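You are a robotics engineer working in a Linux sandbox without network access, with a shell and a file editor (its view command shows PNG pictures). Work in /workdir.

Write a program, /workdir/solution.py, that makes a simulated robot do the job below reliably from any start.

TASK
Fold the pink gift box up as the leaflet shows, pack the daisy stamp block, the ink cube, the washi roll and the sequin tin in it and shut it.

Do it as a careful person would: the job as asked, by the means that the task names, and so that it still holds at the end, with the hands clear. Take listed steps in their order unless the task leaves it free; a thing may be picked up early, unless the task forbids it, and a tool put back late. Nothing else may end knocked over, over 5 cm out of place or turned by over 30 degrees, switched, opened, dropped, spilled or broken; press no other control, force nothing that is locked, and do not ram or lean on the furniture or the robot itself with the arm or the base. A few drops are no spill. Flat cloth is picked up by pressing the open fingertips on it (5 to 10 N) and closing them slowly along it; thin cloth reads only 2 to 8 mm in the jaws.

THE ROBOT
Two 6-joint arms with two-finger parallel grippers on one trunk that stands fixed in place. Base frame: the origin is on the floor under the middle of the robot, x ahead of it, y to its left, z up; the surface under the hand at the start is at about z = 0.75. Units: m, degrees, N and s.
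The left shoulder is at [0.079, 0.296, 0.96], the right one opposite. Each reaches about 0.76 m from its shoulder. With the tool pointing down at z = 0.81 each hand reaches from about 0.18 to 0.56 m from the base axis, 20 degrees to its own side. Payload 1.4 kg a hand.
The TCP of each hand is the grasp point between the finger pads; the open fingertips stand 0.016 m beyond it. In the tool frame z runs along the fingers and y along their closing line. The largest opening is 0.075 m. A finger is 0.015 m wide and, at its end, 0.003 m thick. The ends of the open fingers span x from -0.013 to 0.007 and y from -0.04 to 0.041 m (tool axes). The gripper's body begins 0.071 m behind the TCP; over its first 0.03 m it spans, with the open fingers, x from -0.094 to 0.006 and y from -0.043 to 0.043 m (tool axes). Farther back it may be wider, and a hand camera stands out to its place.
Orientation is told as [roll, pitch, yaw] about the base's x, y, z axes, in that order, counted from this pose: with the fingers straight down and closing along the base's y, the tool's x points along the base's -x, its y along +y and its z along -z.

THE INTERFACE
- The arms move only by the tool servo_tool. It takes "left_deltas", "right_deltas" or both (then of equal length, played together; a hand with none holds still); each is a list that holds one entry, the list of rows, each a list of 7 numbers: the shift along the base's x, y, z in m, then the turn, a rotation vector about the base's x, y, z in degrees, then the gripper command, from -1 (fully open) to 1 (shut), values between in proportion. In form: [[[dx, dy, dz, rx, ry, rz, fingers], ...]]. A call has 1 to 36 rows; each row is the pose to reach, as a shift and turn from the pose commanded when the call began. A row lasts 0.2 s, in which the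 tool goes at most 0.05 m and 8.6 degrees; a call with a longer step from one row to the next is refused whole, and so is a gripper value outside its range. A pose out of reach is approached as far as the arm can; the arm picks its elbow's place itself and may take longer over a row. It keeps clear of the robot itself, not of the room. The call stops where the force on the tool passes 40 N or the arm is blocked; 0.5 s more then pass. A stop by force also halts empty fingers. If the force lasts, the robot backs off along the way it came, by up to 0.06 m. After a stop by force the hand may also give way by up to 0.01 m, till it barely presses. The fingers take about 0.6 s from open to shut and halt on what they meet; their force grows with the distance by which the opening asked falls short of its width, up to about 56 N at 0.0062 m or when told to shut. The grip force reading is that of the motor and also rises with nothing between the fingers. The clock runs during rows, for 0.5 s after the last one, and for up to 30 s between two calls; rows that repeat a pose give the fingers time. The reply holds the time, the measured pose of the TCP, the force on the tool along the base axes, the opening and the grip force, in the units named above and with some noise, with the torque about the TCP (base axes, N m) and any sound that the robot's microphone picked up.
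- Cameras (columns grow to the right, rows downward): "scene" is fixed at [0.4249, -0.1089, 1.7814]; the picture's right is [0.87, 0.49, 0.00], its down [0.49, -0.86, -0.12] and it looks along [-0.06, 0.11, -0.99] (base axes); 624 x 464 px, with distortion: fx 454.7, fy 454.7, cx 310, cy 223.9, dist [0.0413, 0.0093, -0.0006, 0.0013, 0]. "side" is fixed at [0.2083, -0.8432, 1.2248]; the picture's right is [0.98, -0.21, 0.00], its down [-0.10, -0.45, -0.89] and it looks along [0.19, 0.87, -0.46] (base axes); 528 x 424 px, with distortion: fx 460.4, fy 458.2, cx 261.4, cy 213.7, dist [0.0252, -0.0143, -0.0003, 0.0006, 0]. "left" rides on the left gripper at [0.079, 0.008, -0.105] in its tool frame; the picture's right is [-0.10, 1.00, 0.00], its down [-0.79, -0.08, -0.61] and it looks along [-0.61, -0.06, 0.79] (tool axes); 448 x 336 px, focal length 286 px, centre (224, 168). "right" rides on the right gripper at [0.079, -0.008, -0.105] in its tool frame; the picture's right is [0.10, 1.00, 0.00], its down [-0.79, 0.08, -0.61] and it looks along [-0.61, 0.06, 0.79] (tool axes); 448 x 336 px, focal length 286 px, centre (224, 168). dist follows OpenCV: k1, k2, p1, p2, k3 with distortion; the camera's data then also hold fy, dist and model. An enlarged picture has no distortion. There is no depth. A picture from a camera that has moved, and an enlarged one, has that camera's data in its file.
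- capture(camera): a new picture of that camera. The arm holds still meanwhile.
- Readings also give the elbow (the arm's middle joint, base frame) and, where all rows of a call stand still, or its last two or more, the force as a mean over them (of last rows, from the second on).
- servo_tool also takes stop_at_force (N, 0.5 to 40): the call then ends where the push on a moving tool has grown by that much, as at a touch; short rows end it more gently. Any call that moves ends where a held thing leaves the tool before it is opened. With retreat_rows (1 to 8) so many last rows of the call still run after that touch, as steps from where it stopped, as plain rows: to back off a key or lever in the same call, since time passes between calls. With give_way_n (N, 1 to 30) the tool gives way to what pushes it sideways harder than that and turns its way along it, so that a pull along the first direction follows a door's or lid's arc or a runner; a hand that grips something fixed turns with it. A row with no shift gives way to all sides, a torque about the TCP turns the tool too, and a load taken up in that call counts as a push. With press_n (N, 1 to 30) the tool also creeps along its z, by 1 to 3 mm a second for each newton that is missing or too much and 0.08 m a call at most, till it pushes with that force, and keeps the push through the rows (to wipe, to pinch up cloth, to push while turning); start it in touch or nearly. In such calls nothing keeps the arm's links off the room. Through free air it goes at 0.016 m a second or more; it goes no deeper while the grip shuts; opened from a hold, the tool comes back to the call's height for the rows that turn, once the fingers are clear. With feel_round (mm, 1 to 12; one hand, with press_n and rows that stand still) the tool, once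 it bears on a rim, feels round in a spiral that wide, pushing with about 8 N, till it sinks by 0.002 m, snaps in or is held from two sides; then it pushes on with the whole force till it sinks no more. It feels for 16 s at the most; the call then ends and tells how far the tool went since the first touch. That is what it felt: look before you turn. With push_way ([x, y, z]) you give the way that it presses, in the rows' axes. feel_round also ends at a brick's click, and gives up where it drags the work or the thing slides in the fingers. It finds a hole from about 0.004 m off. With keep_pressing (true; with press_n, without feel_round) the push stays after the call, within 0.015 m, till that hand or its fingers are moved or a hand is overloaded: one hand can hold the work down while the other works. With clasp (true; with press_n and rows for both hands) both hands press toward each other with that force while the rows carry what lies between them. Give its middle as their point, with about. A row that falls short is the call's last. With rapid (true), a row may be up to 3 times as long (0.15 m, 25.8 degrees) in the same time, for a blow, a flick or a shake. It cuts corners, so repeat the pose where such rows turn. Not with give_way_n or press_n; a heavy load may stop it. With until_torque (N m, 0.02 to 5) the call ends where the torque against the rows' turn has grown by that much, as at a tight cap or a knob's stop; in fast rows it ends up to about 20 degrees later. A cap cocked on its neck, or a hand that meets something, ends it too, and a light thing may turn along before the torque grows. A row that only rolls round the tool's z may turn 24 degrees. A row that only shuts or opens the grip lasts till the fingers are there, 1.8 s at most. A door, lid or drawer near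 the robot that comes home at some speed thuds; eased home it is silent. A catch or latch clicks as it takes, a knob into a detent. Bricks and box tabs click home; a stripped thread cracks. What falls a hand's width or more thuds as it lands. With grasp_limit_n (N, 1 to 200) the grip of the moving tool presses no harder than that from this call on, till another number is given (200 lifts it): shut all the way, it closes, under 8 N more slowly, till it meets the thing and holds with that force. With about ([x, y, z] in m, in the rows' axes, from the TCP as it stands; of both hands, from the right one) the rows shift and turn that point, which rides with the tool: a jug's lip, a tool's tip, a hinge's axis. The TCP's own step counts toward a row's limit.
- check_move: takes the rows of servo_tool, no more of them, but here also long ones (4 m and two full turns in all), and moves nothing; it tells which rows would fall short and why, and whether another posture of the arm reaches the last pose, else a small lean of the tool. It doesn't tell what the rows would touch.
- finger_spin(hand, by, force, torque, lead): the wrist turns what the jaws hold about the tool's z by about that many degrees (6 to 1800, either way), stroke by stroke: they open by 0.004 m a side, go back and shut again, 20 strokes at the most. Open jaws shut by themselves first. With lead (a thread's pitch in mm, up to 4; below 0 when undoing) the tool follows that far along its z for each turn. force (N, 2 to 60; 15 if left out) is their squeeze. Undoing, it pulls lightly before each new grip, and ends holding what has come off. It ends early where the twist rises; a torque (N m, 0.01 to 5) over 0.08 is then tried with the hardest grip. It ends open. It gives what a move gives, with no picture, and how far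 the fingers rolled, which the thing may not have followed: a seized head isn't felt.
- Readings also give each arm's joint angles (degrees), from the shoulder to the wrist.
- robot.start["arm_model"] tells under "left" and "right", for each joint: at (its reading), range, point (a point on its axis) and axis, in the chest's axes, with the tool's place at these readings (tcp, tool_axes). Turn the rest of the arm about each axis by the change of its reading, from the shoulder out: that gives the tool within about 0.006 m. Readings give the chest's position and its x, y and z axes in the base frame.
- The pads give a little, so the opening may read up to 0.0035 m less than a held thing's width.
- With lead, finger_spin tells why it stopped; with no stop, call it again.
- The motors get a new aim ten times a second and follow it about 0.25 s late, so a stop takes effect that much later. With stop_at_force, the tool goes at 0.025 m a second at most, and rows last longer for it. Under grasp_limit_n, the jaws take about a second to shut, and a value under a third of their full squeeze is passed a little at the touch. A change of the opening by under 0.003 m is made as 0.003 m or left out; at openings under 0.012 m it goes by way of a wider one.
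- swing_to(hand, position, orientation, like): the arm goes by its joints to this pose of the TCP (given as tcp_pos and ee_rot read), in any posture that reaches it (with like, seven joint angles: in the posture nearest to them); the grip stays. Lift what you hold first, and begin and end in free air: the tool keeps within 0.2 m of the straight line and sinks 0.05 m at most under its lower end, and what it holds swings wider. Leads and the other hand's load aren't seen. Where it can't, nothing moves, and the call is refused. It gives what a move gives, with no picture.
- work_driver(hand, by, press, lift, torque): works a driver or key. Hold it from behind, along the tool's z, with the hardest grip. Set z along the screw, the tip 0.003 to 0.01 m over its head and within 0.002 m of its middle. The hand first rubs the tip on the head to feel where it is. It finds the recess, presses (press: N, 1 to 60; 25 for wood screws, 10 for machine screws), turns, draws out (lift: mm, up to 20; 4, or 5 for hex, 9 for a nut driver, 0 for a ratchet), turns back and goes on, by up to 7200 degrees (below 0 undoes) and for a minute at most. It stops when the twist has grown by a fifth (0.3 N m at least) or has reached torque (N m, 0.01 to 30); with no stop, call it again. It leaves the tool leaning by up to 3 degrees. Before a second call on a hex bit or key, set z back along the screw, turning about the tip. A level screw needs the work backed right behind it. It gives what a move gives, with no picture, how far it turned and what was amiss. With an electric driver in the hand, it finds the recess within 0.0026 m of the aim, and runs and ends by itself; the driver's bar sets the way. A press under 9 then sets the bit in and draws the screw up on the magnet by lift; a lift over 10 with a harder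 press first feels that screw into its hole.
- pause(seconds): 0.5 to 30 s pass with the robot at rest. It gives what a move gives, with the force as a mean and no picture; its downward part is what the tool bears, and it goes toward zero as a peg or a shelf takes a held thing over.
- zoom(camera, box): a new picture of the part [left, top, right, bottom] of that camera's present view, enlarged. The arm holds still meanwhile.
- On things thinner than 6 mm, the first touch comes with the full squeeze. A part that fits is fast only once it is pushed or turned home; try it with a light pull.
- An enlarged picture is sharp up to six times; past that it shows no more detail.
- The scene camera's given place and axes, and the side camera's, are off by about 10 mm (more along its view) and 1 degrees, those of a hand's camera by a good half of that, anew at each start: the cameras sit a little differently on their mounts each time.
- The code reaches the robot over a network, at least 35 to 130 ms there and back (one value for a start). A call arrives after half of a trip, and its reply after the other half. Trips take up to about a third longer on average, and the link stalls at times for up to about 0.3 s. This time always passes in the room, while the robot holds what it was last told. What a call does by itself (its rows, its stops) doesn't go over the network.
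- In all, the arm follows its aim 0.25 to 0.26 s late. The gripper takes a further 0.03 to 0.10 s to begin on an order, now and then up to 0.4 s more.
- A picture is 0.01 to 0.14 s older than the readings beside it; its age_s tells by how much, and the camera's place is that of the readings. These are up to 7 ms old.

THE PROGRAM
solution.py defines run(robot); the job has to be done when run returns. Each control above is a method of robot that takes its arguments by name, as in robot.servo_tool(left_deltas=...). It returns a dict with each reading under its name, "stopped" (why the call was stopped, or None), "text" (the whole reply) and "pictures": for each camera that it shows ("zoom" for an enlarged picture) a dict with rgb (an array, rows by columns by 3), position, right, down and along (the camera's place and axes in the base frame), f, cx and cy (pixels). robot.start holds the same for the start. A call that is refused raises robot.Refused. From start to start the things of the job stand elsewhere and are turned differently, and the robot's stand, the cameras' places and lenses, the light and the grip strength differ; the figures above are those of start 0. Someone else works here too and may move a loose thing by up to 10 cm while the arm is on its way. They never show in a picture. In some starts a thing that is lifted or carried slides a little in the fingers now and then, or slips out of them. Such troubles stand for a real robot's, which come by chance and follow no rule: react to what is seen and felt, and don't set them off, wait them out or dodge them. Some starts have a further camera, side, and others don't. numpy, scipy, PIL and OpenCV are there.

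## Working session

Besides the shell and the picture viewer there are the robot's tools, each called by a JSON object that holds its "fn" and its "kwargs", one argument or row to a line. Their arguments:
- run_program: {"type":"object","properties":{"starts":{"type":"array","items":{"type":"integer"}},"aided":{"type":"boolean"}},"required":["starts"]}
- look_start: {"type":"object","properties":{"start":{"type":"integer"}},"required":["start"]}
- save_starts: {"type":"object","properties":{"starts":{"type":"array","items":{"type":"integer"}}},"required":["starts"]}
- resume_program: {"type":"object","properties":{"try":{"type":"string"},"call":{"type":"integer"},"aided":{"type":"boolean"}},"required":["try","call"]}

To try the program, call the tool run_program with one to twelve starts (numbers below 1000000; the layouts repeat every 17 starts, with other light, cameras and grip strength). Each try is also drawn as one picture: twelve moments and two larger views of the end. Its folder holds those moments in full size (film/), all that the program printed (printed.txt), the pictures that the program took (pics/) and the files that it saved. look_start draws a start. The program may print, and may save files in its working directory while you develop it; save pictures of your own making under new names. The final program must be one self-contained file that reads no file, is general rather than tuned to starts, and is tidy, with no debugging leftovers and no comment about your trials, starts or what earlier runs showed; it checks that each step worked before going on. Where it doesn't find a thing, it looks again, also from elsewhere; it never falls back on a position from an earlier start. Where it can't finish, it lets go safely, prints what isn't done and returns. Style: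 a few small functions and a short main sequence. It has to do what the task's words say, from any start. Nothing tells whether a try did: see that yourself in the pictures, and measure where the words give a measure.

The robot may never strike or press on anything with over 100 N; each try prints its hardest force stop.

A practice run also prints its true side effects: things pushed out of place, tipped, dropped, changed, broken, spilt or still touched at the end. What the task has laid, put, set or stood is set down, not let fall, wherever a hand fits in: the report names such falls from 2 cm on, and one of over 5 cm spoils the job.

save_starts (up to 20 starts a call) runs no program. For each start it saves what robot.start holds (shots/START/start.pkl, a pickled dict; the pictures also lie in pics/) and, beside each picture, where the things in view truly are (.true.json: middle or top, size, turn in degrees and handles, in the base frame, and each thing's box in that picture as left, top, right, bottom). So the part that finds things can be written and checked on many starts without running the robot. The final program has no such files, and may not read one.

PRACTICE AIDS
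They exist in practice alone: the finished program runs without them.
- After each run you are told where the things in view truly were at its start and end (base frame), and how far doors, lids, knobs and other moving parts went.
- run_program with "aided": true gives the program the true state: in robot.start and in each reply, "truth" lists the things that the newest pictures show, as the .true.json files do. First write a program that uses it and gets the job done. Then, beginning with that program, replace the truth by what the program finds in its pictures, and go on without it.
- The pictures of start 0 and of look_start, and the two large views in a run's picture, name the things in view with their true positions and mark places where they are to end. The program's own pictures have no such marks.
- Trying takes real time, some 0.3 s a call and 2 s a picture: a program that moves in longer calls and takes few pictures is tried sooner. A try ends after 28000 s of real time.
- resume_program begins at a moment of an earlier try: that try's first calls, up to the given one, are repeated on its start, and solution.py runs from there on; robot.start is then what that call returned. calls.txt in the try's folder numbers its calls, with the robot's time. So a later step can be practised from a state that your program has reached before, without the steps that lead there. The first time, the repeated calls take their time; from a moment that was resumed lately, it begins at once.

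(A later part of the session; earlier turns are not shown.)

```bash
cd /workdir; cat src/e_steps.py
```

```text
# ---------------------------------------------------------------- getting ready

UPRIGHT = 83  # the least angle of a side wall
HANDY = 390, -150, 0  # x, y and yaw of the box where both hands reach it and its lid well


def reaching(heading, out=25):
    """The hand leans out along a heading and closes across it."""
    return turn(Z, heading) @ turn(Y, -out) @ DOWN


def viewpoint(arm, target, out=10, sideways=0, spin=0, height=100):
    """A pose of the hand from which its camera looks at a point."""
    for more in *range(0, 50, 5), *range(-5, -40, -5):
        R = turn(Z, arm.heading(target)) @ turn(Y, -out - more) @ turn(X, sideways) @ turn(Z, spin) @ DOWN
        camera, sight = R @ (82, 0, -122) + height * Z, R @ (-0.5, 0, 0.87)
        at = target - camera + sight * camera[2] / sight[2] + height * Z
        if at[0] > 230 and arm.reaches(pose(at, R)):
            return at, R


def peer(bench, arm, target, height=100):
    """A view of a point from the hand's camera."""
    found = viewpoint(arm, target, height=height)
    if found:
        arm.travel(np.eye(4), *found, 75, height=height)
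    return bench.hand_view(arm)


def inspect(bench, arm, name, target, height=100):
    """Let go of the box and measure a crease from a hand and then, with the arms clear, from above."""
    bench.let_go()
    view = peer(bench, arm, apply(bench.place, target), height)
    arm.park()
    bench.look(name, view)


def look_afresh(bench, name):
    """Find the box again: where it was, failing that anywhere on the table."""
    height = bench.card()[:, 2].max() + 70
    try:
        inspect(bench, bench.right, name, bench.middle(name or "base"), height)
    except Stuck:
        bench.let_go()
        bench.place = bench.search(bench.scene_view(), 32)
        inspect(bench, bench.left, name, 0 * Z, height)


def until(bench, done, attempt, complaint, tries=3, crease=None):
    """Repeat an attempt till its result is seen; after a mishap let go and look afresh."""
    for _ in range(tries):
        if done():
            return
        try:
            attempt()
        except Stuck:
            log('MISHAP', complaint, '|', traceback.format_exc().splitlines()[-1][17:], re.findall(r', in (\w+)', traceback.format_exc())[2:])  #dev
            look_afresh(bench, crease)
    if not done():
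        raise Stuck(complaint)


def true_up(bench, arm, targets):
    leans = [(10, 0, 0), (15, -20, 50), (20, 0, 90), (5, 25, 40),
             (-10, 0, 0), (15, 20, -50), (20, 0, -90), (5, -25, -40)]

    def attempt():
        poses = [viewpoint(arm, apply(bench.place, y * Y), *angles) for y, angles in zip(targets * 4, leans)]
        calibrate(bench, arm, filter(None, poses))

    until(bench, lambda: arm.errors.any(), attempt, f"the {arm.name} hand could not be trued up")


def survey(bench):
    """Find the blank and the free part of the table: from above, failing that with each hand's help."""
    bench.let_go()
    for arm in None, bench.right, bench.left:
        bench.place = bench.search(peer(bench, arm, 450 * X, 200) if arm else bench.scene_view())
        bench.let_go()
        with suppress(Stuck):
            find_blank(bench)
            return find_room(bench)
    raise Stuck("the flat box or the board was not found")


def prepare(bench):
    survey(bench)
    true_box(bench)  #dev
    true_up(bench, bench.right, (-130, 60, 90))
    true_up(bench, bench.left, (100, 130))


def hold(bench, arm, at, R, gap, force=27):
    """Press the card to the table with the fingertips, leaning out further where the reach is short."""
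    axis = turn(Z, arm.heading(bench.place[:3, 3])) @ Y @ bench.place[:3, :3]
    R = arm.first_reachable(bench.place, [(*at, -8), (*at, 60)], (turn(axis, -out) @ R for out in range(0, 40, 4)))
    arm.travel(bench.place, (*at, 10), R, gap)
    arm.touch()
    arm.press(force)
    show(bench, arm, 'hold')  #dev


def drag(bench, arm, goal):
    """Slide the flat blank by its centre of weight; that cannot turn it."""
    hold(bench, arm, (0, -60), reaching(arm.heading(goal[:3, 3]) - yaw_of(bench.place), 0), 4, 16)
    first, way = arm.aim()[:3, 3], apply(inv(bench.place), goal[:3, 3])
    arm.go(push=4.5 * way / norm(way) - 16 * Z)
    for t in [*np.linspace(0, 1, int(norm(way) / 10) + 2)[1:], 1, 1, 1, 1, 1]:
        if (first + way - arm.at()) @ way > 3 * norm(way):
            arm.follow(first + way * t, least=(-10, -10, -16), most=(10, 10, -16))
    show(bench, arm, 'dragged %s' % (arm.push @ arm.frame[:3, :3]).round())  #dev
    arm.plan(push=0 * Z).plan(first + way + 20 * Z).go(first + way + 80 * Z, gap=75)
    bench.place = goal
    bench.look(None, bench.hand_view(arm))


def carry(bench, arm, goal):
    """Slide the box by its far wall."""
    at = np.array([96.5, -20, 25])
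    R = arm.first_reachable(bench.place, [at, at + 55 * Z], (tilted(-out, 90) for out in range(0, 30, 5)))
    arm.travel(bench.place, at, R, 70, height=bench.card()[:, 2].max() + 30)
    arm.settle(2)
    arm.go(gap=3, grip=0, squeeze=20)
    arm.frame = goal
    arm.go(at, R, grip=0, pace=8, squeeze=20)
    arm.plan(gap=45).plan(at + 35 * Z).go(at + 55 * Z, gap=75)
    bench.place = goal
    bench.look(None, bench.hand_view(arm))


def move_box(bench, x, y, yaw, support=60, room=()):
    """Bring the box as near to a handy place as the table's edge, the leaflet and the board allow.

    `support` is how much table its middle needs toward the robot; `room` lists points that the fingers need.
    """
    flat, R = bench.angles["far side"] + bench.angles["near side"] < UPRIGHT, turn(Z, yaw)
    card = on_rim(panel_poses(np.eye(4), bench.angles))
    outline = np.vstack([card, *room])
    x += bench.right.offset((x - 100, y, 30))[0]
    x = max(min(x, bench.far - (outline @ R[0]).max()), bench.edge + support)
    for aside in range(0, 100, 5):
        goal = pose((x, y - aside, 0), R)
        swept = [apply(advance(bench.place, between(bench.place, goal) * t), card) for t in (0.4, 0.7)]
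        if cdist(np.vstack([*swept, apply(goal, outline)])[:, :2], bench.board).min() > (20 if flat else 14):
            break
    log('goal', round(x), round(y - aside), round(yaw))  #dev

    def there():
        off, clear = between(bench.place, goal), apply(bench.place, outline)[:, 0].max() < bench.far + 8
        roughly = flat or bench.angles["back"] > 15
        return clear and (norm(off[:3]) < 30 if roughly else norm(off[:3]) < 10 and abs(off[5]) < 3)

    def slide():
        bench.left.park()
        (drag if flat else carry)(bench, bench.right, goal)

    until(bench, there, slide, "the box could not be slid into reach", 5)


# ---------------------------------------------------------------- folding with one hand

HEELS = 0, 0, -2, 4, 2  # how far the fingertips are set on their heels, try by try
CLAMP = 16  # the squeeze that closes the fingers while they bear on the table


def tilted(degrees, spin, heel=0):
    """The hand closes across a crease and is rolled about it."""
    return turn(Y, degrees) @ turn(Z, spin) @ turn(Y, heel) @ DOWN


def stand(arm, crease, foot, along, R, finger, sidestep):
    """Stand one fingertip on the card beside a crease, the other one beyond the panel's edge."""
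    arm.travel(crease, (foot - sidestep, along, 10), R, 75, finger, height=70)
    arm.go((foot, along, 10), pace=6)
    arm.settle()
    arm.touch()
    return arm.at()[0]


def step_off(bench, name, foot, along, R):
    """Let go, and measure the panel from both its sides."""
    arm, views = bench.right, []
    arm.gap = arm.opening()
    arm.plan(push=-8 * Z).go(gap=75, push=-5 * Z, pace=6)
    arm.plan(push=0 * Z).plan((foot - 5, along, 62), R)
    for places in range(-15, 30, 10), range(100, 30, -10):
        x = next((x for x in places if arm.reaches(arm.frame @ pose((x, along, 75), R))), 30)
        arm.plan((x, along, 75)).go(rows=2)
        views.append(bench.hand_view(arm))
    bench.look(name, *views)


def prise(bench, name, length, along, spin, heel):
    """Plan to clamp a flat panel between its edge and a fingertip on its parent, and to lift it a little."""
    arm, inner = bench.right, -np.sign(spin)
    foot = stand(arm, bench.crease(name), min(70 - length, 29.5), along, tilted(-2.8, spin, heel), inner, 0)
    arm.finger = 0.3 * inner
    arm.plan(push=-22 * Z).plan(grip=foot + length - 16, rows=7)
    arm.finger = inner
    arm.plan(R=tilted(4, spin, heel), gap=foot + length, grip=foot + length - 8, rows=6)
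    return foot


def coax(bench, name, length, along, spin, heel):
    """Hold a flat panel up till it stays just off the table, so that more of its edge can be gripped."""
    arm, foot = bench.right, prise(bench, name, length, along, spin, heel)
    arm.go(R=tilted(length / 6 - 2.8, spin, heel), grip=arm.gap - 8, squeeze=CLAMP)
    bench.robot.pause(seconds=20)
    show(bench, arm, 'coaxed')  #dev
    arm.go(R=tilted(0, spin, heel), grip=arm.gap - 8, rows=6, squeeze=CLAMP)
    step_off(bench, name, foot, along, tilted(0, spin))


def stroke(bench, name, length, along, spin, heel, roll, squeeze=CLAMP):
    """Roll the hand round a fingertip on a panel's parent, while the other finger takes the panel's edge along.

    Bearing down and rolling are one move, since a halt under load can be taken for a blocked arm.
    """
    def span(tilt):
        rise = min(length * sin(angle) + foot * sin(tilt), 0.98 * length)
        return foot * cos(tilt) + np.sqrt(length ** 2 - rise ** 2)

    arm, angle = bench.right, max(0, bench.angles[name])
    if angle < 10:
        foot = prise(bench, name, length, along, spin, heel)
        if squeeze < CLAMP:
            arm.play(CLAMP)
    else:
        foot, heel = min(70 - length * cos(angle) - HALF_CARD * sin(angle), 0.75 * length), 0
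        foot = stand(arm, bench.crease(name), foot, along, tilted(2, spin), -np.sign(spin), 20)
        arm.plan(push=-22 * Z).plan().plan(gap=span(0), rows=3)
    for tilt in 4 + (roll - 4) * np.linspace(0.1, 1, 14) ** 1.5:
        arm.plan(R=tilted(tilt, spin, heel), gap=span(tilt), grip=span(tilt) - 8)
    arm.play(squeeze)
    show(bench, arm, 'roll')  #dev
    if angle > 35:
        bench.robot.pause(seconds=8)
    step_off(bench, name, foot, along, tilted(0, spin))


def lay_over(bench, name, length, along, spin, over):
    """Stand one finger clear of a raised panel, lay the panel over with the other and let the crease set."""
    def across(degrees):
        x = foot * (1 + 0.63 * cos(degrees)) + np.interp(degrees, (125, 150), (1.5, 4))
        z = foot * 0.63 * sin(degrees) - HALF_CARD * (1 + cos(degrees))
        return dict(R=tilted(np.degrees(np.arctan2(z, x)), spin), gap=min(75, np.hypot(x, z)))

    arm, angle, upright = bench.right, bench.angles[name], tilted(6, spin)
    foot = stand(arm, bench.crease(name), min(57, 70 - length * cos(angle)), along, upright, -np.sign(spin), 15)
    arm.plan(push=-26 * Z).plan()
    for degrees in np.linspace(angle - 5, over, 14):
        arm.plan(**across(degrees))
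    arm.play(squeeze=20)
    show(bench, arm, 'over %d' % over)  #dev
    bench.robot.pause(seconds=15)
    step_off(bench, name, foot - 5, along, upright)


def fold_up(bench, name, grasp, least, over, place, roll=40):
    """Work a panel up till it stays at the least angle; card springs back, so it is bent further than that."""
    tries, laid = enumerate(cycle(HEELS)), 0

    def attempt():
        nonlocal laid
        again, heel = next(tries)
        move_box(bench, *place)
        if again % 2 and bench.angles[name] < 4:
            coax(bench, name, *grasp, heel)
        if bench.angles[name] > grasp[0] + 8:
            lay_over(bench, name, *grasp, over + 3 * min(laid, 2))
            laid += 1
        else:
            stroke(bench, name, *grasp, heel, roll)

    until(bench, lambda: bench.angles[name] > least - 0.4 * laid, attempt, f"the {name} would not stand up", 14, name)


def fold_sides(bench):
    first_place = 400, min(-170, bench.place[1, 3]), yaw_of(bench.place), 100, [(160, -30, 0)]
    second_place = 390, -215, -11, 105, [(-20, 225, 0)]
    fold_up(bench, "far side", (48, 30, -90), UPRIGHT, 155, first_place, roll=54)
    fold_up(bench, "near side", (48, -30, 90), UPRIGHT, 155, second_place)
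    inspect(bench, bench.right, "far side", 70 * X)
    fold_up(bench, "far side", (48, 30, -90), UPRIGHT - 3, 155, second_place)


def fold_lid_flaps(bench):
    fold_up(bench, "far wing", (39.7, 225, 90), 89, 161, (*HANDY, 75, [(150, -225, 0)]))
    fold_up(bench, "near wing", (39.7, -225, -90), 89, 161, (*HANDY, 100))
    fold_up(bench, "flap", (39, 15, -90), 63, 120, (*HANDY, 100))


# ---------------------------------------------------------------- folding with both hands

def sweep_ear(bench, arm, sx, sy):
    """Sweep an ear round with one finger and pinch it toward its side wall, which the other finger backs."""
    def gap_for(tip, clearance):
        return min(75, abs((tip - (96.5 * sx, 69.3 * sy, 48) + clearance * inward) @ R[:, 1]))

    out, inward, reach, over = sy * Y, -sx * X, 42, 145
    hinge = np.array([96.5 * sx, 89.3 * sy, 16])
    start = hinge + reach * out - 30 * inward
    R = arm.first_reachable(bench.place, [start - 12 * inward + 50 * Z, hinge + reach * (0.3 * inward - 0.8 * out)],
                            (turn(Y, -lean) @ turn(Z, spin * sy) @ turn(Y, 21) @ DOWN
                             for lean in sorted(range(-12, 40, 4), key=abs) for spin in range(90, 60, -5)))
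    slant = max(0, -R[:, 2] @ inward)
    start, hinge = start - 40 * slant * inward, hinge - 12 * slant * Z
    arm.travel(bench.place, start - 60 * R[:, 2], R, 12, sx * sy, height=85)
    arm.go(start)
    arm.settle(2)
    show(bench, arm, 'ear %s' % rotvec(R @ DOWN).round())  #dev
    for angle in np.linspace(0, over, 11):
        tip = hinge + reach * (cos(angle - 2) * out + sin(angle - 2) * inward)
        arm.plan(tip, gap=gap_for(tip, 22), push=1.5 * (cos(min(angle, 90)) * inward - sin(angle) * out), pace=8)
    arm.play()
    show(bench, arm, 'unbacked')  #dev
    arm.go(gap=gap_for(tip, 3), pace=8)
    show(bench, arm, 'swept')  #dev
    bench.robot.pause(seconds=10)
    tip += 42 * inward
    arm.go(tip, gap=gap_for(tip, 3), push=0 * Z, pace=5)
    show(bench, arm, 'eased')  #dev
    arm.plan(tip - 5 * inward, gap=75).go(tip - 5 * inward - 65 * R[:, 2])
    show(bench, arm, 'left')  #dev


def fold_ear(bench, name):
    """The hand at that end folds an ear in while the other one holds the blank down."""
    sx, sy = (1 if word in name else -1 for word in ("far", "front"))
    arm, holder = (bench.left, bench.right)[::sy]

    def attempt():
        move_box(bench, 384 - 6 * sy, -215, -11, 50, [(145 * sx, 135 * sy, 0), (-20, 225, 0)])
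        if not holder.push.any():
            arm.park()
            hold(bench, holder, (15, -118 * sy), turn(X, 20 * sy) @ turn(Z, 90 * sy) @ DOWN, 60)
            bench.look()
        sweep_ear(bench, arm, sx, sy)
        bench.angles[name] = 86
        bench.look(name, peer(bench, arm, apply(bench.place, (100 * sx + 20, 130 * sy, 0)), 90))
< truncated lines 343-427 >
...ise Stuck("the inner wall is caught on the ears")
    for grip in (8.5, 7.5, 9.5) * 2:
        arm.go((-20, 88, arm.at()[2]), gap=10, push=-3 * Z, grip=4, rows=10, squeeze=35)
        show(None, arm, 'squeezed')  #dev
        if arm.opening() < 6:
            raise Stuck("the double wall is not between the fingers")
        arm.plan(gap=16, grip=16, rows=3).go((-20, 88, 30), push=4 * Z, pace=5)
        if arm.at()[2] < 25:
            arm.go(push=7 * Z)
        arm.go(gap=10, push=0 * Z, grip=grip, rows=5)
        show(None, arm, 'gripped')  #dev
        for force in (8, 13, 18, 22):
            if not arm.clicked and arm.at()[2] > 15:
                arm.go((-20, 88, 32 - force), push=-force * Z, grip=grip, rows=3)
                show(None, arm, 'drawn')  #dev
        arm.plan((-20, 88, arm.at()[2]), push=0 * Z, grip=grip).go(gap=20, rows=3)
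        if arm.clicked:
            break
        arm.go((-20, 88, 12), pace=4)
    arm.finger = 0
    arm.plan((-20, 83, 20), gap=75).go((-20, 83, 75))


def lift_inner_wall(bench):
    """Bend the wall top up so that a finger fits under the inner wall. A light squeeze spares the next crease."""
    def attempt():
        stroke(bench, "top", 51.8, -25, 90, next(heels), roll=48, squeeze=next(squeezes))

    heels, squeezes, angles = cycle(HEELS), cycle((9, 9, CLAMP)), bench.angles
    until(bench, lambda: angles["front"] + angles["top"] > 14, attempt, "the inner wall would not lift", 10, "top")


def fold_front(bench):
    def locked():
        front, inner = bench.angles["front"], bench.angles["inner"]
        return front > 60 if bench.left.clicked else min(front, inner) > 80

    def attempt():
        lift_inner_wall(bench)
        hold(bench, bench.right, (-20, -40), turn(X, 22) @ DOWN, 4)
        sprung = bench.angles["front"] > 30 and bench.angles["top"] + bench.angles["inner"] > 45
        (raise_front_again if sprung else raise_front)(bench.left, max(0, bench.angles["front"]))
        roll_over(bench.left, 149 if sprung else 133)
        click_tabs(bench.left)
        bench.angles.update(dict.fromkeys(("near side", "far side", "near front ear", "far front ear"), 89))
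        inspect(bench, bench.left, "front", 50 * Y)

    until(bench, locked, attempt, "the front wall did not lock", 4, "front")
    bench.angles.update(front=89, top=82, inner=97)


def on_lid(back, lid, along, under=0):
    """A point of the lid, so far along from its hinge and under its middle plane."""
    out = 180 - back - lid
    return HALF_CARD * Z - 86.5 * Y + 48.2 * toward(180 - back) + along * toward(out) + under * toward(out - 90)


def raise_back(bench):
    """Lift the lid by its flap, so that the back wall's crease takes a set."""
    arm = bench.right

    def grip(back, depth=20):
        flap = bench.angles["flap"]
        return on_lid(back, 0, 162.8 + depth * cos(flap), depth * sin(flap)), lean(flap + 0.72 * back - 78)

    def attempt():
        first = bench.angles["back"]
        arm.travel(bench.place, *grip(first, 70), 34)
        hold(bench, bench.left, (0, 30), lean(22), 4)
        arm.go(*grip(first))
        arm.settle(2)
        arm.go(gap=3, grip=0, rows=4, squeeze=20)
        for back in np.linspace(first, 84, 9):
            arm.plan(*grip(back), push=1.2 * toward(90 - back), grip=0)
        arm.go(grip=0, rows=45, squeeze=20)
        show(bench, arm, 'up')  #dev
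        for back in (75, 65, 55, 46):
            arm.plan(*grip(back), push=0 * Z, grip=0)
        arm.play(squeeze=20)
        arm.plan(gap=30).plan(*grip(46, 60)).go(grip(46, 60)[0] + 60 * Z)
        bench.angles["back"] = 35
        inspect(bench, bench.left, "back", 0 * Z)

    move_box(bench, *HANDY)
    until(bench, lambda: bench.angles["back"] > 22, attempt, "the back wall would not come up", 3, "back")


# ---------------------------------------------------------------- packing

GENTLY = dict(grip=0, squeeze=14)
SPOTS = dict(zip(THINGS, ((-38, -38), (42, -34), (-38, 20), (42, 20))))
FLOOR = GRID[:41, :36] - GRID[20, 17]


def cargo(bench):
    """The places on the box's floor that something covers."""
    bench.let_go()
    view = bench.look()
    pink = from_above(view, view.pink, 20, apply(bench.place, FLOOR))
    return FLOOR[cv2.medianBlur(np.uint8(pink < np.median(pink) / 2), 3) > 0][:, :2]


def free_spot(wish, covered):
    """A place near the one wished for that keeps clear of the cargo, and of the walls where the flaps go in."""
    spots = np.mgrid[-50:51:2, -44:33:2].reshape(2, -1).T
    room = cdist(spots / (1.4, 1), covered / (1.4, 1)).min(1, initial=32)
    return spots[np.argmax(4 * room - norm(spots - wish, axis=1))]


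def way_in(bench, spot):
    """The turn in which the left hand gets to a spot in the box. The box is slid nearer where that is too far."""
    turns = [reaching(heading, out) for out in (25, 31, 37) for heading in (-90, -75, -60)]
    if CHEAT and spot[0] > 0 and spot[1] < 0 and not hasattr(bench, 'tested'): bench.tested = 1; log('TEST nearer'); carry(bench, bench.right, pose(20 * Y) @ bench.place)  #dev
    for _ in range(3):
        with suppress(Stuck):
            return bench.left.first_reachable(bench.place, [(*spot, 7), (*spot, 76)], turns)
        log('NOTE nearer')  #dev
        carry(bench, bench.right, pose(20 * Y) @ bench.place)
    raise Stuck("the left hand cannot reach into the box")


def locate(bench, name):
    """Look for a thing from above, then from the hand. Returns its pose and what stands in the fingers' way."""
    def views():
        bench.let_go()
        yield bench.scene_view()
        for target in np.linspace((*bench.board.mean(0), 0), bench.place[:3, 3], 3):
            yield peer(bench, bench.left, target, 170)

    for view in views():
        things = {other: find_thing(bench, view, other) for other in THINGS}
        thing, card = things.pop(name), bench.card()
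        if thing is not None:
            ring = [(23 * cos(angle), 23 * sin(angle), HEIGHT) for angle in range(0, 360, 20)]
            others = [apply(T, ring) for T in things.values() if T is not None]
            return thing, np.vstack([card[card[:, 2] > 15], *others])
        log('NOTE not seen', name)  #dev
    raise Stuck(f"the {name} was not found")


def grasp(arm, name, thing, obstacles):
    """The place and turn of the hand round a thing: handy for the arm, the fingers clear of the obstacles."""
    def awkwardness(way):
        x, y, _ = apply(inv(pose(at, reaching(*way))), obstacles).T
        clearance = np.hypot(np.maximum(0, abs(x + 3) - 10), abs(y) - THINGS[name][0] / 2 - 14).min()
        return abs(way[0] - arm.heading(at) + 10) + 3 * way[1] - 12 * min(clearance, 12)

    at = thing[:3, 3] + 2 * Z
    headings = yaw_of(thing) + np.arange(-270, 180, 90 if name in SQUARE else 10)
    ways = sorted(((heading, out) for heading in headings for out in (25, 35)), key=awkwardness)
    return at, arm.first_reachable(np.eye(4), [at, at + 60 * Z], (reaching(*way) for way in ways))


def pick(bench, name):
    """Take a thing in the left hand, looking again on the way."""
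    arm, width = bench.left, THINGS[name][0]
    thing, obstacles = locate(bench, name)
    at, R = grasp(arm, name, thing, obstacles)
    arm.travel(np.eye(4), at + 58 * Z - 10 * R[:, 2], R, 75)
    thing = find_thing(bench, bench.hand_view(arm), name)
    log(name, at, thing is not None and thing[:3, 3], [(apply(bench.to_mine, world(t['centre'])), t['tilt']) for t in bench.robot.truth if t['name'] == name])  #dev
    if thing is None or norm(thing[:3, 3] - at) > 25:
        raise Stuck(f"the {name} has been moved")
    at, R = grasp(arm, name, thing, obstacles)
    arm.plan(at + 45 * Z, R, min(75, width + 28)).go(at, pace=8)
    early = arm.at()[2] - at[2]
    log('early', round(early, 1))  #dev
    if early > 11:
        raise Stuck(f"a finger came down on the {name}")
    if early > 1:  # the hand is lower than it reckons, so its slanting view has put the thing too far out
        at = at + early * (Z - 1.7 * np.cross(R[:, 1], Z))
        arm.plan(at + 12 * Z).go(at, pace=6)
    arm.go(gap=width, rows=3, **GENTLY)
    show(bench, arm, 'took')  #dev
    if abs(arm.opening() - width) > 8:
        raise Stuck(f"the {name} is not held well")


def haul(arm, way, R):
    """Lift what is held to the first point of a way and carry it along, turning it as it goes."""
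    for k, at in enumerate(way):
        arm.go(at, R if k else None, pace=18, **GENTLY)
        show(None, arm, 'way%d' % k)  #dev
        if arm.opening() < 15:
            raise Stuck("the thing has slipped out")


def slid(bench, view, name):
    """How far the thing held is seen to sit off the fingertips, where that is plain."""
    at = bench.left.at()
    view.camera = pose((6 - at[2]) * Z) @ view.camera
    thing = find_thing(bench, view, name)
    off = 0 if thing is None else (apply(inv(bench.left.frame), thing[:3, 3]) - at)[:2]
    log('slid', off)  #dev
    return off * (15 < norm(off) < 35)


def lower_into_box(bench, name, spot, R):
    """Carry what is held low over the table and the front wall, look again, and lower it to the box's floor."""
    arm = bench.left
    x, y, _ = arm.aim()[:3, 3]
    approach = [(x, y, 45), (spot[0], 190, 45), (spot[0], 150, 76)] if y > 190 else [(x, y, 76)]
    haul(arm, [*approach, (*spot, 76)], R)
    view = bench.hand_view(arm)
    with suppress(Stuck):
        bench.look(None, view)
    log('shifted', between(arm.frame, bench.place)[[0, 1, 5]])  #dev
    if norm(between(arm.frame, bench.place)) > 15:
        raise Stuck("the box has been moved")
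    spot = spot - slid(bench, view, name)
    haul(arm, [(*spot, 16)], R)
    arm.go((*spot, 5), push=-Z, pace=4, **GENTLY)
    show(None, arm, 'down')  #dev
    if arm.at()[2] > 32:
        raise Stuck("the thing does not reach the floor")


def put(bench, name, spot, R):
    """Set what is held down in the box, failing that where it was taken from."""
    arm = bench.left
    arm.frame = bench.place
    taken = arm.aim()
    try:
        lower_into_box(bench, name, spot, R)
    except Stuck:
        haul(arm, [(*arm.aim()[:2, 3], 100), (*taken[:2, 3], 100), (*taken[:2, 3], 30)], taken[:3, :3])
        arm.go(taken[:3, 3], push=-Z, pace=4, **GENTLY)
        raise
    arm.plan(gap=arm.opening() + 12, push=0 * Z, rows=3).go((*spot, 80))


def pack(bench, name):
    """Go on till a thing has been set down in the box and is seen there."""
    def added():
        return (len(cargo(bench)) - len(before)) * CELL ** 2 > 400

    before = cargo(bench)
    spot = free_spot(SPOTS[name], before)
    log('cargo', len(before) * 16, before.min(0, initial=99), before.max(0, initial=-99))  #dev
    for _ in range(6):
        try:
            move_box(bench, *HANDY)
            R = way_in(bench, spot)
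            pick(bench, name)
            put(bench, name, spot, R)
            if added():
                return
        except Stuck:
            log('NOTE', traceback.format_exc().splitlines()[-1][17:])  #dev
            look_afresh(bench, None)
    if not added():
        raise Stuck(f"the {name} is not in the box")


def pack_things(bench):
    for name in THINGS:
        pack(bench, name)


# ---------------------------------------------------------------- shutting

def hooked(tilt):
    """One finger leans on the front wall's inner edge, its tip in the box: place, turn, opening."""
    return np.array([0, 78.4, 51.2]) - 10 * toward(90 - tilt), lean(tilt), (14 + 10 * sin(tilt)) / cos(tilt)


def behind_lid(back, lid):
    """Where the fingers push the lid. They slide down it as it goes over, which keeps the box from tipping."""
    return on_lid(back, lid, np.interp(back + lid, (34, 90, 120), (150, 126, 100)), -2)


def lower_lid(arm, lid, force):
    arm.follow(behind_lid(90, lid), lean(lid / 3 - 55), least=(0, -1, -force), most=(0, 4, 0))
    if lid in (6, 12, 30, 48, 60, 64, 70, 76, 79, 84): show(None, arm, lid)  #dev
    if arm.at()[2] - arm.aim()[2, 3] > 12:
        raise Stuck("the lid is caught")


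def swing_lid_over(bench):
    """The left hand holds the front wall down while the right one pushes the lid up and over."""
    left, right, first, lid = bench.left, bench.right, bench.angles["back"], max(0, bench.angles["lid"])
    left.travel(bench.place, (0, 82, 62), lean(60), 42, -1)
    left.settle()
    left.touch()
    left.go(push=-20 * Z - 4 * Y)  # inward too, or the box tips over its front edge
    show(bench, left, 'hold')  #dev
    if left.at()[2] < 44:
        raise Stuck("the finger has slipped off the front wall")
    right.travel(bench.place, on_lid(first, lid, 190 - lid, -20 - lid / 2), lean(lid / 3 - 55), 0, 1, height=230)
    right.plan(on_lid(first, lid, 150 - lid, -8))
    for back in np.linspace(first, 90, 7):
        right.plan(behind_lid(back, lid), push=toward(90 - back - lid))
    right.go(push=1.6 * Y - 0.6 * Z)
    for angle in np.arange(60, lid, -6)[::-1]:
        lower_lid(right, angle, 7)


def tuck_flap(left, right):
    """Guide the flap in behind the front wall, with a finger as a shoehorn."""
    left.go(push=0 * Z)
    left.go(*hooked(50), pace=5)
    show(None, left, 'horn')  #dev
    for lid in (64, 67, 70):
        lower_lid(right, lid, 1)
    for tilt in (42, 34, 26, 20):
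        left.go(*hooked(tilt), pace=6)
    show(None, left, 'levered')  #dev
    for lid, tilt in ((73, 22), (76, 25), (79, 28), (82, 31), (84, 34)):
        left.go(*hooked(tilt))
        lower_lid(right, lid, 5)
    left.plan(gap=40).go(hooked(34)[0] + 70 * toward(56), pace=6)


def shut_lid(bench):
    left, right = bench.left, bench.right

    def down():
        return bench.angles["back"] + bench.angles["lid"]

    def attempt():
        if down() < 70:
            move_box(bench, *HANDY)
        if down() < 160:
            swing_lid_over(bench)
            tuck_flap(left, right)
        else:
            right.travel(bench.place, on_lid(90, down() - 90, 100, -15), lean(-27), 0, 1)
        right.go(on_lid(90, 91, 100, -4), push=-4 * Z, pace=4)
        show(bench, right, 'pressed')  #dev
        bench.robot.pause(seconds=15)
        inspect(bench, left, "lid", 90 * Y)

    inspect(bench, left, "back", 0 * Z)
    until(bench, lambda: down() > 176, attempt, "the lid does not stay shut", 4, "lid")


# ---------------------------------------------------------------- the job

STEPS = {"finding the box": prepare, "folding the sides": fold_sides, "folding the ears": fold_ears,
         "locking the front wall": fold_front, "folding the lid's flaps": fold_lid_flaps,
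         "raising the back wall": raise_back, "packing": pack_things, "shutting the lid": shut_lid}


def run(robot):
    bench, undone = Bench(robot), list(STEPS)
    try:
        while undone:
            STEPS[undone[0]](bench)
            undone.pop(0)
        print("The box is folded, packed and shut.")
    except Exception as trouble:
        print(f"Stopped: {trouble}. Not done: {', '.join(undone)}.")
    finally:
        bench.let_go()
```

```bash
cd /workdir; sed -n 340,432p src/e_steps.py; cat src/a_geom.py src/c_box.py src/dev.py
```

```text
        sweep_ear(bench, arm, sx, sy)
        bench.angles[name] = 86
        bench.look(name, peer(bench, arm, apply(bench.place, (100 * sx + 20, 130 * sy, 0)), 90))

    until(bench, lambda: bench.angles[name] > 72, attempt, f"the {name} would not stay in", 4)


def fold_ears(bench):
    for end in "back", "front":
        fold_ear(bench, f"near {end} ear")
        fold_ear(bench, f"far {end} ear")
        bench.let_go()
    if bench.angles["far side"] < UPRIGHT - 5:
        bench.angles["far side"] = UPRIGHT
        carry(bench, bench.right, bench.place)  # the pinch sets the wall upright again


def toward(degrees):
    return cos(degrees) * Y + sin(degrees) * Z


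def lean(degrees, out=22):
    """The hand closes along the box and leans toward its front."""
    return turn(X, -degrees) @ turn(Y, -out) @ DOWN


FRONT_HINGE = np.array([-20, 86.5, HALF_CARD])


def raise_front(arm, first):
    """Slip a finger under the inner wall and raise the front wall by it."""
    def under(front):
        lever = np.interp(front, (27, 63), (30, 27))
        return FRONT_HINGE + 48.2 * toward(front) + lever * toward(front + 35) + 4 * toward(front - 55)

    start, before = under(first) if first > 10 else FRONT_HINGE + (0, 78, 6), 0 * Z
    arm.travel(arm.other.frame, start + 31 * Y, lean(41), 0, -1)
    arm.settle()
    arm.go(start, pace=6)
    show(None, arm, 'under')  #dev
    for front in np.arange(90, first - 5, -9)[::-1]:
        push, gap = 2.5 * toward(front + 100), np.interp(front, (45, 90), (0, 50))
        arm.follow(under(front), lean(min(50, 41 + front / 3)), gap, push - before, (-1.5, -6, -16), (1.5, 1, 5))
        before = push
        if front % 45 == 0: show(None, arm, front)  #dev


def raise_front_again(arm, first):
    """Push a front wall upright that has sprung back with its inner wall already folded over."""
    def outside(front):
        return FRONT_HINGE + 36 * toward(front) + 2 * toward(front - 90)

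    arm.travel(arm.other.frame, outside(first) + 45 * Y, lean(52), 38, 1)
    arm.settle()
    for front in np.linspace(first, 90, 6):
        arm.plan(outside(front), pace=6)
    arm.go(push=-3 * Y)
    show(None, arm, 'again')  #dev
    arm.finger = -1


def roll_over(arm, first):
    """Roll the inner wall over the ears, while the other finger comes up behind the front wall."""
    before = -2.5 * Y
    for over in range(first, 214, 8):
        at = FRONT_HINGE + 48.2 * Z + 6.6 * toward(min(over, 185)) + 28 * toward(over) + 3 * toward(over - 90)
        tilt = np.interp(over, (115, 150, 185, 213), (50, 45, 33, 18))
        gap = (89 + np.interp(over, (115, 150, 185), (15, 6, 0)) - at[1]) / cos(tilt)
        push = -3.5 * Y - np.interp(over, (115, 180, 200, 213), (2, 5, 8, 7)) * Z
        inward = -3 if over < 190 else -6  # too hard a push wedges the front wall between the sides
        arm.follow(at, lean(tilt), gap, push - before, (-1.5, inward, -12), (1.5, -2.5, -2))
        before = push
        if globals().get('ABORT') and over == ABORT[0]: ABORT.pop(0); raise Stuck('test')  #dev
        if over in (149, 181, 213): show(None, arm, (over, (arm.push @ arm.frame[:3, :3]).round().astype(int).tolist()))  #dev


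def click_tabs(arm):
    """Pinch the double wall at its foot, then wipe it down till the tabs click into their slots."""
    R = arm.first_reachable(arm.frame, [(-20, 75, 35)], (lean(0, out) for out in range(22, 45, 4)))
    arm.finger, arm.q, arm.clicked = 1, arm.joints(), False
    arm.go((-20, 88, 24), R, 30, -3 * Z, rows=8)
    show(None, arm, 'upright')  #dev
    for force in (10, 16, 21):
        if arm.at()[2] > 12:
            arm.go((-20, 88, arm.at()[2] - 12), push=-force * Z, pace=4)
            show(None, arm, 'low')  #dev
    if arm.at()[2] > 35:
        raise Stuck("the inner wall is caught on the ears")
    for grip in (8.5, 7.5, 9.5) * 2:
        arm.go((-20, 88, arm.at()[2]), gap=10, push=-3 * Z, grip=4, rows=10, squeeze=35)
        show(None, arm, 'squeezed')  #dev
        if arm.opening() < 6:
            raise Stuck("the double wall is not between the fingers")
"""Fold the pink gift box, pack the four craft things in it and shut it.

Lengths are in mm, angles in degrees, forces in N. The world frame is the robot's
base frame lifted to the table top.
"""
import re
from contextlib import suppress
from itertools import cycle

import cv2
import numpy as np
from numpy.linalg import inv, norm
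from scipy.optimize import least_squares
from scipy.spatial.distance import cdist
from scipy.spatial.transform import Rotation

X, Y, Z = np.eye(3)
DOWN = np.diag([-1.0, 1.0, -1.0])


class Stuck(Exception):
    """A step cannot be carried out."""


# ---------------------------------------------------------------- geometry

def world(metres):
    return np.array(metres) * 1000 - 750 * Z


def turn(axis, degrees):
    return cv2.Rodrigues(np.asarray(axis, float) * np.radians(degrees))[0]


def rotvec(R):
    return np.degrees(Rotation.from_matrix(R).as_rotvec())


def yaw_of(T):
    return np.degrees(np.arctan2(T[1, 0], T[0, 0]))


def pose(at=(0, 0, 0), R=np.eye(3)):
    T = np.eye(4)
    T[:3, :3], T[:3, 3] = R, at
    return T


def about(point, axis, degrees):
    R = turn(axis, degrees)
    return pose(point - R @ point, R)


def nudge(x):
    return pose(x[:3], turn(x[3:], 1))


def between(A, B):
    """Shift and rotation vector that lead from pose A to pose B."""
    return np.r_[B[:3, 3] - A[:3, 3], rotvec(B[:3, :3] @ A[:3, :3].T)]


def advance(A, step):
    return pose(A[:3, 3] + step[:3], turn(step[3:], 1) @ A[:3, :3])


def apply(T, points):
    return np.asarray(points, float) @ T[:3, :3].T + T[:3, 3]


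def sin(degrees):
    return np.sin(np.radians(degrees))


def cos(degrees):
    return np.cos(np.radians(degrees))


def stated_pose(picture):
    axes = np.c_[picture["right"], picture["down"], picture["along"]]
    return pose(world(picture["position"]), Rotation.from_matrix(axes).as_matrix())


# ---------------------------------------------------------------- the box
# In the box's frame x points to the side that is far from the robot, y to the front wall.

def mirrored(half):
    return half + [(-x, y) for x, y in half[::-1]]


def cut_pattern():
    """Each panel's parent, the way it sticks out, its crease's place that way, its outline."""
    panels = {
        "base": (None, Y, 0, mirrored([(96.5, -86.5), (96.5, 86.5)])),
        "front": ("base", Y, 86.5, mirrored([(97.7, 86.5), (97.7, 134.7)])),
        "top": ("front", Y, 134.7, mirrored([(93.5, 134.7), (93.5, 141.3)])),
        "inner": ("top", Y, 141.3, mirrored([(93.5, 141.3), (91, 186.5), (70, 186.5),
                                             (70, 189.3), (36, 189.3), (36, 186.5)])),
        "back": ("base", -Y, 86.5, mirrored([(96.5, -134.7), (96.5, -86.5)])),
        "lid": ("back", -Y, 134.7, mirrored([(92.3, -297.5), (92.3, -134.7)])),
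        "flap": ("lid", -Y, 297.5, mirrored([(76, -336.5), (87.5, -297.5)])),
    }
    for s, which in ((1, "far"), (-1, "near")):
        side = f"{which} side"
        for name, parent, out, crease, outline in (
                ("side", "base", s * X, 96.5, [(96.5, -83.3), (144.5, -83.3), (144.5, 83.3), (96.5, 83.3)]),
                ("front ear", side, Y, 83.3,
                 [(99.5, 83.3), (142.6, 83.3), (142.6, 122), (133, 142.3), (99.5, 142.3)]),
                ("back ear", side, -Y, 83.3,
                 [(99.5, -138.3), (133, -138.3), (142.6, -119), (142.6, -83.3), (99.5, -83.3)]),
                ("wing", "lid", s * X, 92.3, [(92.3, -290), (132, -274.5), (132, -184), (125, -170),
                                              (116, -156), (105, -145.5), (92.3, -140)])):
            panels[f"{which} {name}"] = (parent, out, crease, [(s * x, y) for x, y in outline][::s])
    return panels


PANELS = cut_pattern()
SLOTS = [[(a, 77.5), (a, 81.7), (b, 81.7), (b, 77.5)] for a, b in ((35, 71.2), (-71.2, -35))]
HALF_CARD = 1.5


def inside(outline, points):
    a = np.array(outline)
    d, y = np.roll(a, -1, 0) - a, points[:, 1, None] - a[:, 1]
    crossed = ((y < 0) != (y < d[:, 1])) & (points[:, 0, None] < a[:, 0] + y * d[:, 0] / (d[:, 1] + 1e-9))
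    return crossed.sum(1) % 2 == 1


def rim_points():
    """Points round all panels: place, outward normal, panel number, whether the edge is cut, and face.

    Face 1 is the one that a camera sees; cut edges have a rim on the other face, -1, as well.
    """
    outlines = [panel[3] for panel in PANELS.values()]
    found = []
    for number, outline in [*enumerate(outlines), *((0, slot) for slot in SLOTS)]:
        corners = np.c_[outline, np.zeros(len(outline))]
        for a, edge in zip(corners, np.roll(corners, -1, 0) - corners):
            n, normal = int(norm(edge) / 4), np.cross(edge, Z) / norm(edge)
            found += [(a + edge * (k + 0.5) / n, normal, number, face) for k in range(n) for face in (1, -1)]
    points, normals, numbers, faces = map(np.array, zip(*found))
    cut = sum(inside(outline, points + 0.2 * normals).astype(int) for outline in outlines + SLOTS) != 1
    return (column[cut | (faces > 0)] for column in (points, normals, numbers, cut, faces))


RIM, RIM_NORMAL, RIM_PANEL, RIM_CUT, RIM_FACE = rim_points()


def panel_poses(place, angles):
    poses = {None: place @ pose(HALF_CARD * Z)}
    for name, (parent, out, crease, _) in PANELS.items():
        poses[name] = poses[parent] @ about(crease * out, np.cross(out, Z), angles[name])
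    return np.array([poses[name] for name in PANELS])
import pickle, time, base64, zlib, traceback
_log = open('log.txt', 'w'); _rows = open('rows.txt', 'w'); _t0 = time.time(); _kept = [0]; _B = []; _ys = {}
np.set_printoptions(linewidth=220, suppress=True, precision=1)
def log(*a, **k): print(*a, file=_log, flush=True, **k)
def keep(kind, **data):
    _kept[0] += 1
    if KEEP: pickle.dump(data, open('%s_%03d.pkl' % (kind, _kept[0]), 'wb'))
def remarks(r):
    extra = [l for l in r['text'].split('\n') if not l.startswith(('time', 'left_', 'right_', 'chest', 'stops so far', 'left joints', 'right joints'))]
    if extra: log('TEXT', extra)
def short(n): return ''.join(w[0] for w in n.split()) if ' ' in n else n
def true_angles(robot):
    out = {}
    for t in robot.truth:
        if 'now' in t:
            n = t['name'].replace('pink gift box ', '').replace('right', 'near').replace('left', 'far').replace('lid ', '').replace(' wall', '').replace('wall ', '')
            out[n] = t['now']
    return out
def true_box(b):
    t = [t for t in b.robot.truth if t['name'] == 'pink gift box']
    if not t: return None
    T = pose(world(t[0]['centre']) - 1.5 * Z, turn(Z, t[0]['yaw'] - 180))
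    if not hasattr(b, 'to_mine'): b.to_mine = b.place @ inv(T)
    d = between(np.eye(4), inv(b.place) @ b.to_mine @ T)
    return np.r_[d[[0, 1, 2, 5]], t[0]['tilt']].round().astype(int)
def cheat(b):
    b.robot.capture(camera='scene')
    b.angles.update({k: v for k, v in true_angles(b.robot).items() if k in b.angles})
    t = [t for t in b.robot.truth if t['name'] == 'pink gift box']
    b.place = b.to_mine @ pose(world(t[0]['centre']) * [1, 1, 0], turn(Z, t[0]['yaw'] - 180)); b.place[2, 3] = 0
    log('cheat', b.place[:2, 3], rotvec(b.place[:3, :3])[2].round(), ' '.join('%s:%.0f' % (short(k), v) for k, v in b.angles.items() if abs(v) > 1))
def report(b, names, score, x):
    ta = true_angles(b.robot); off = true_box(b)
    log('  look#%d' % _kept[0], b.place[:2, 3].round(), round(rotvec(b.place[:3, :3])[2], 1), 'sc', int(score), 'off', off, ' '.join('%s %.0f(%s)' % (short(n), b.angles[n], ta.get(n, '?')) for n in names), '#cam', x.round(1) if len(x) and (abs(x) / CAMERA_SPREAD[6:6 + len(x)]).max() > 1.5 else '')
    if off is not None:
        if norm(off[:2]) > 6 or abs(off[3]) > 3: log('WRONG place')
        for n in names:
            if abs(ta.get(n, b.angles[n]) - b.angles[n]) > (3 if b.angles[n] > 60 or ta.get(n, 0) > 60 else 7): log('WRONG', n)
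def show(b, arm, tag='', half=0, cam='side', at=None):
    b = _B[0]; p = arm.at(); F = arm.frame[:3, :3].T
    if half and PICS:
        c = b.robot.cams.get(cam) or b.robot.cams['scene']; cam = cam if cam in b.robot.cams else 'scene'
        d = apply(inv(stated_pose(c)), apply(arm.frame, p + 10 * Z if at is None else at)); x, y = d[:2] / d[2] * c['f'] + [c['cx'], c['cy']]; w = half / d[2] * c['f']; H, W = c['shape']
        try: b.robot.zoom(camera=cam, box=[int(max(0, x - w)), int(max(0, y - w * H / W)), int(min(W, x + w)), int(min(H, y + w * H / W))]); _kept[0] += 1; cv2.imwrite('s_%03d.png' % _kept[0], cv2.putText(b.robot.last['pictures']['zoom']['rgb'][..., ::-1].copy(), str(tag), (5, 35), 0, 1.2, (0, 255, 255), 2))
        except b.robot.Refused as e: log(e)
    log(tag, arm.name[0], p.round().astype(int), 'e', (p - arm.aim()[:3, 3]).round().astype(int), 'F', (F @ arm.read('ft_force')).round().astype(int), 'Ty%.1f' % (F @ arm.read('torque'))[1], 'o%.0f/%.0f' % (arm.opening(), arm.read('grasp_force')),
        'box', true_box(b), ' '.join('%s:%.0f' % (short(k), v) for k, v in sorted(true_angles(b.robot).items()) if abs(v - b.robot.shown.get(k, 0)) > 0.9))
    t = {t['name']: t for t in b.robot.truth}
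    if 'pink gift box' in t and b.angles['back'] > 15:
        B = pose(world(t['pink gift box']['centre']), turn(Z, t['pink gift box']['yaw'] - 180))
        ys = {n[:3]: apply(inv(B), world(t[n]['centre']))[:2].round() for n in THINGS if n in t}
        ys = {n: v for n, v in ys.items() if abs(v).max() < 90 and norm(v - _ys.get(n, 0)) > 2}
        if ys: _ys.update(ys); log('   cargo', ys)
    b.robot.shown.update({k: v for k, v in true_angles(b.robot).items() if abs(v - b.robot.shown.get(k, 0)) > 0.9})
class Spy:
    def __init__(s, robot):
        s.r = robot; s.start = robot.start; s.Refused = robot.Refused; s.n = 0; s.truth = robot.start.get('truth', []); s.shown = {}
        s.cams = {k: {**{a: b for a, b in v.items() if a != 'rgb'}, 'shape': v['rgb'].shape[:2]} for k, v in robot.start.get('pictures', {}).items()}
    def __getattr__(s, k):
        def f(**a):
            s.n += 1; prev = s.__dict__.get('last', {}); s.last = getattr(s.r, k)(**a)
            if k == 'servo_tool':
                h = 'left' if 'left_deltas' in a else 'right'
                print(s.n, h, s.last['time'], s.last['stopped'], '\n', np.array(a[h + '_deltas'][0]) * [1e3, 1e3, 1e3, 1, 1, 1, 1], '\n', *[s.last[h + '_' + x] for x in ('tcp_pos', 'ee_rot', 'joint angles', 'ft_force')], file=_rows, flush=True)
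            pass; s.truth = s.last.get('truth') or s.truth; s.time = s.last.get('time', s.__dict__.get('time', 0)); return s.last
        return f
def save(b, i):
    arm = lambda a: {**a.__dict__, 'robot': None, 'other': None, 'reply': {k: v for k, v in a.reply.items() if k.startswith(('left', 'right'))}}
    d = {**b.__dict__, 'robot': (b.robot.n, b.robot.cams), 'left': arm(b.left), 'right': arm(b.right), 'scene': {**b.scene, 'rgb': 0 * b.scene['rgb']}}
    open('ck_%d.txt' % i, 'w').write('%d\n' % b.robot.n + base64.b64encode(zlib.compress(pickle.dumps(d))).decode())
def run(robot):
    robot = Spy(robot)
    if STATE:
        now = robot.pause(seconds=0.5)['time']
        d = pickle.loads(zlib.decompress(base64.b64decode(STATE[min(STATE, key=lambda t: abs(t - now))]))); b = Bench.__new__(Bench); b.__dict__.update(d); robot.n, robot.cams = d['robot']; robot.n += 1; b.robot = robot
        for h in ('left', 'right'): a = Arm.__new__(Arm); a.__dict__.update(d[h]); a.robot = robot; a.low[2] = 38; setattr(b, h, a); a.__dict__.setdefault('at_rest', [(a.command, 1 - a.gap / 37.5)]); a.__dict__.setdefault('squeeze', 25)
        b.left.other, b.right.other = b.right, b.left; b.left.reply = b.right.reply = robot.start if 'left_tcp_pos' in robot.start else b.left.reply
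    else: b = Bench(robot)
    _B[:] = [b]
    for i, step in list(enumerate(STEPS.values()))[FIRST:LAST + 1]:
        name = step.__name__
        try: step(b)
        except Exception as e: log('FAILED', name, repr(e), re.sub(r'[ ~^]{6,}', ' ', traceback.format_exc())[-500:] if not isinstance(e, Stuck) else ''); b.let_go(); break
        save(b, i + 1); log('== done', i, name, 'call', robot.n, 'sim', round(robot.time), 'real', round(time.time() - _t0))
```

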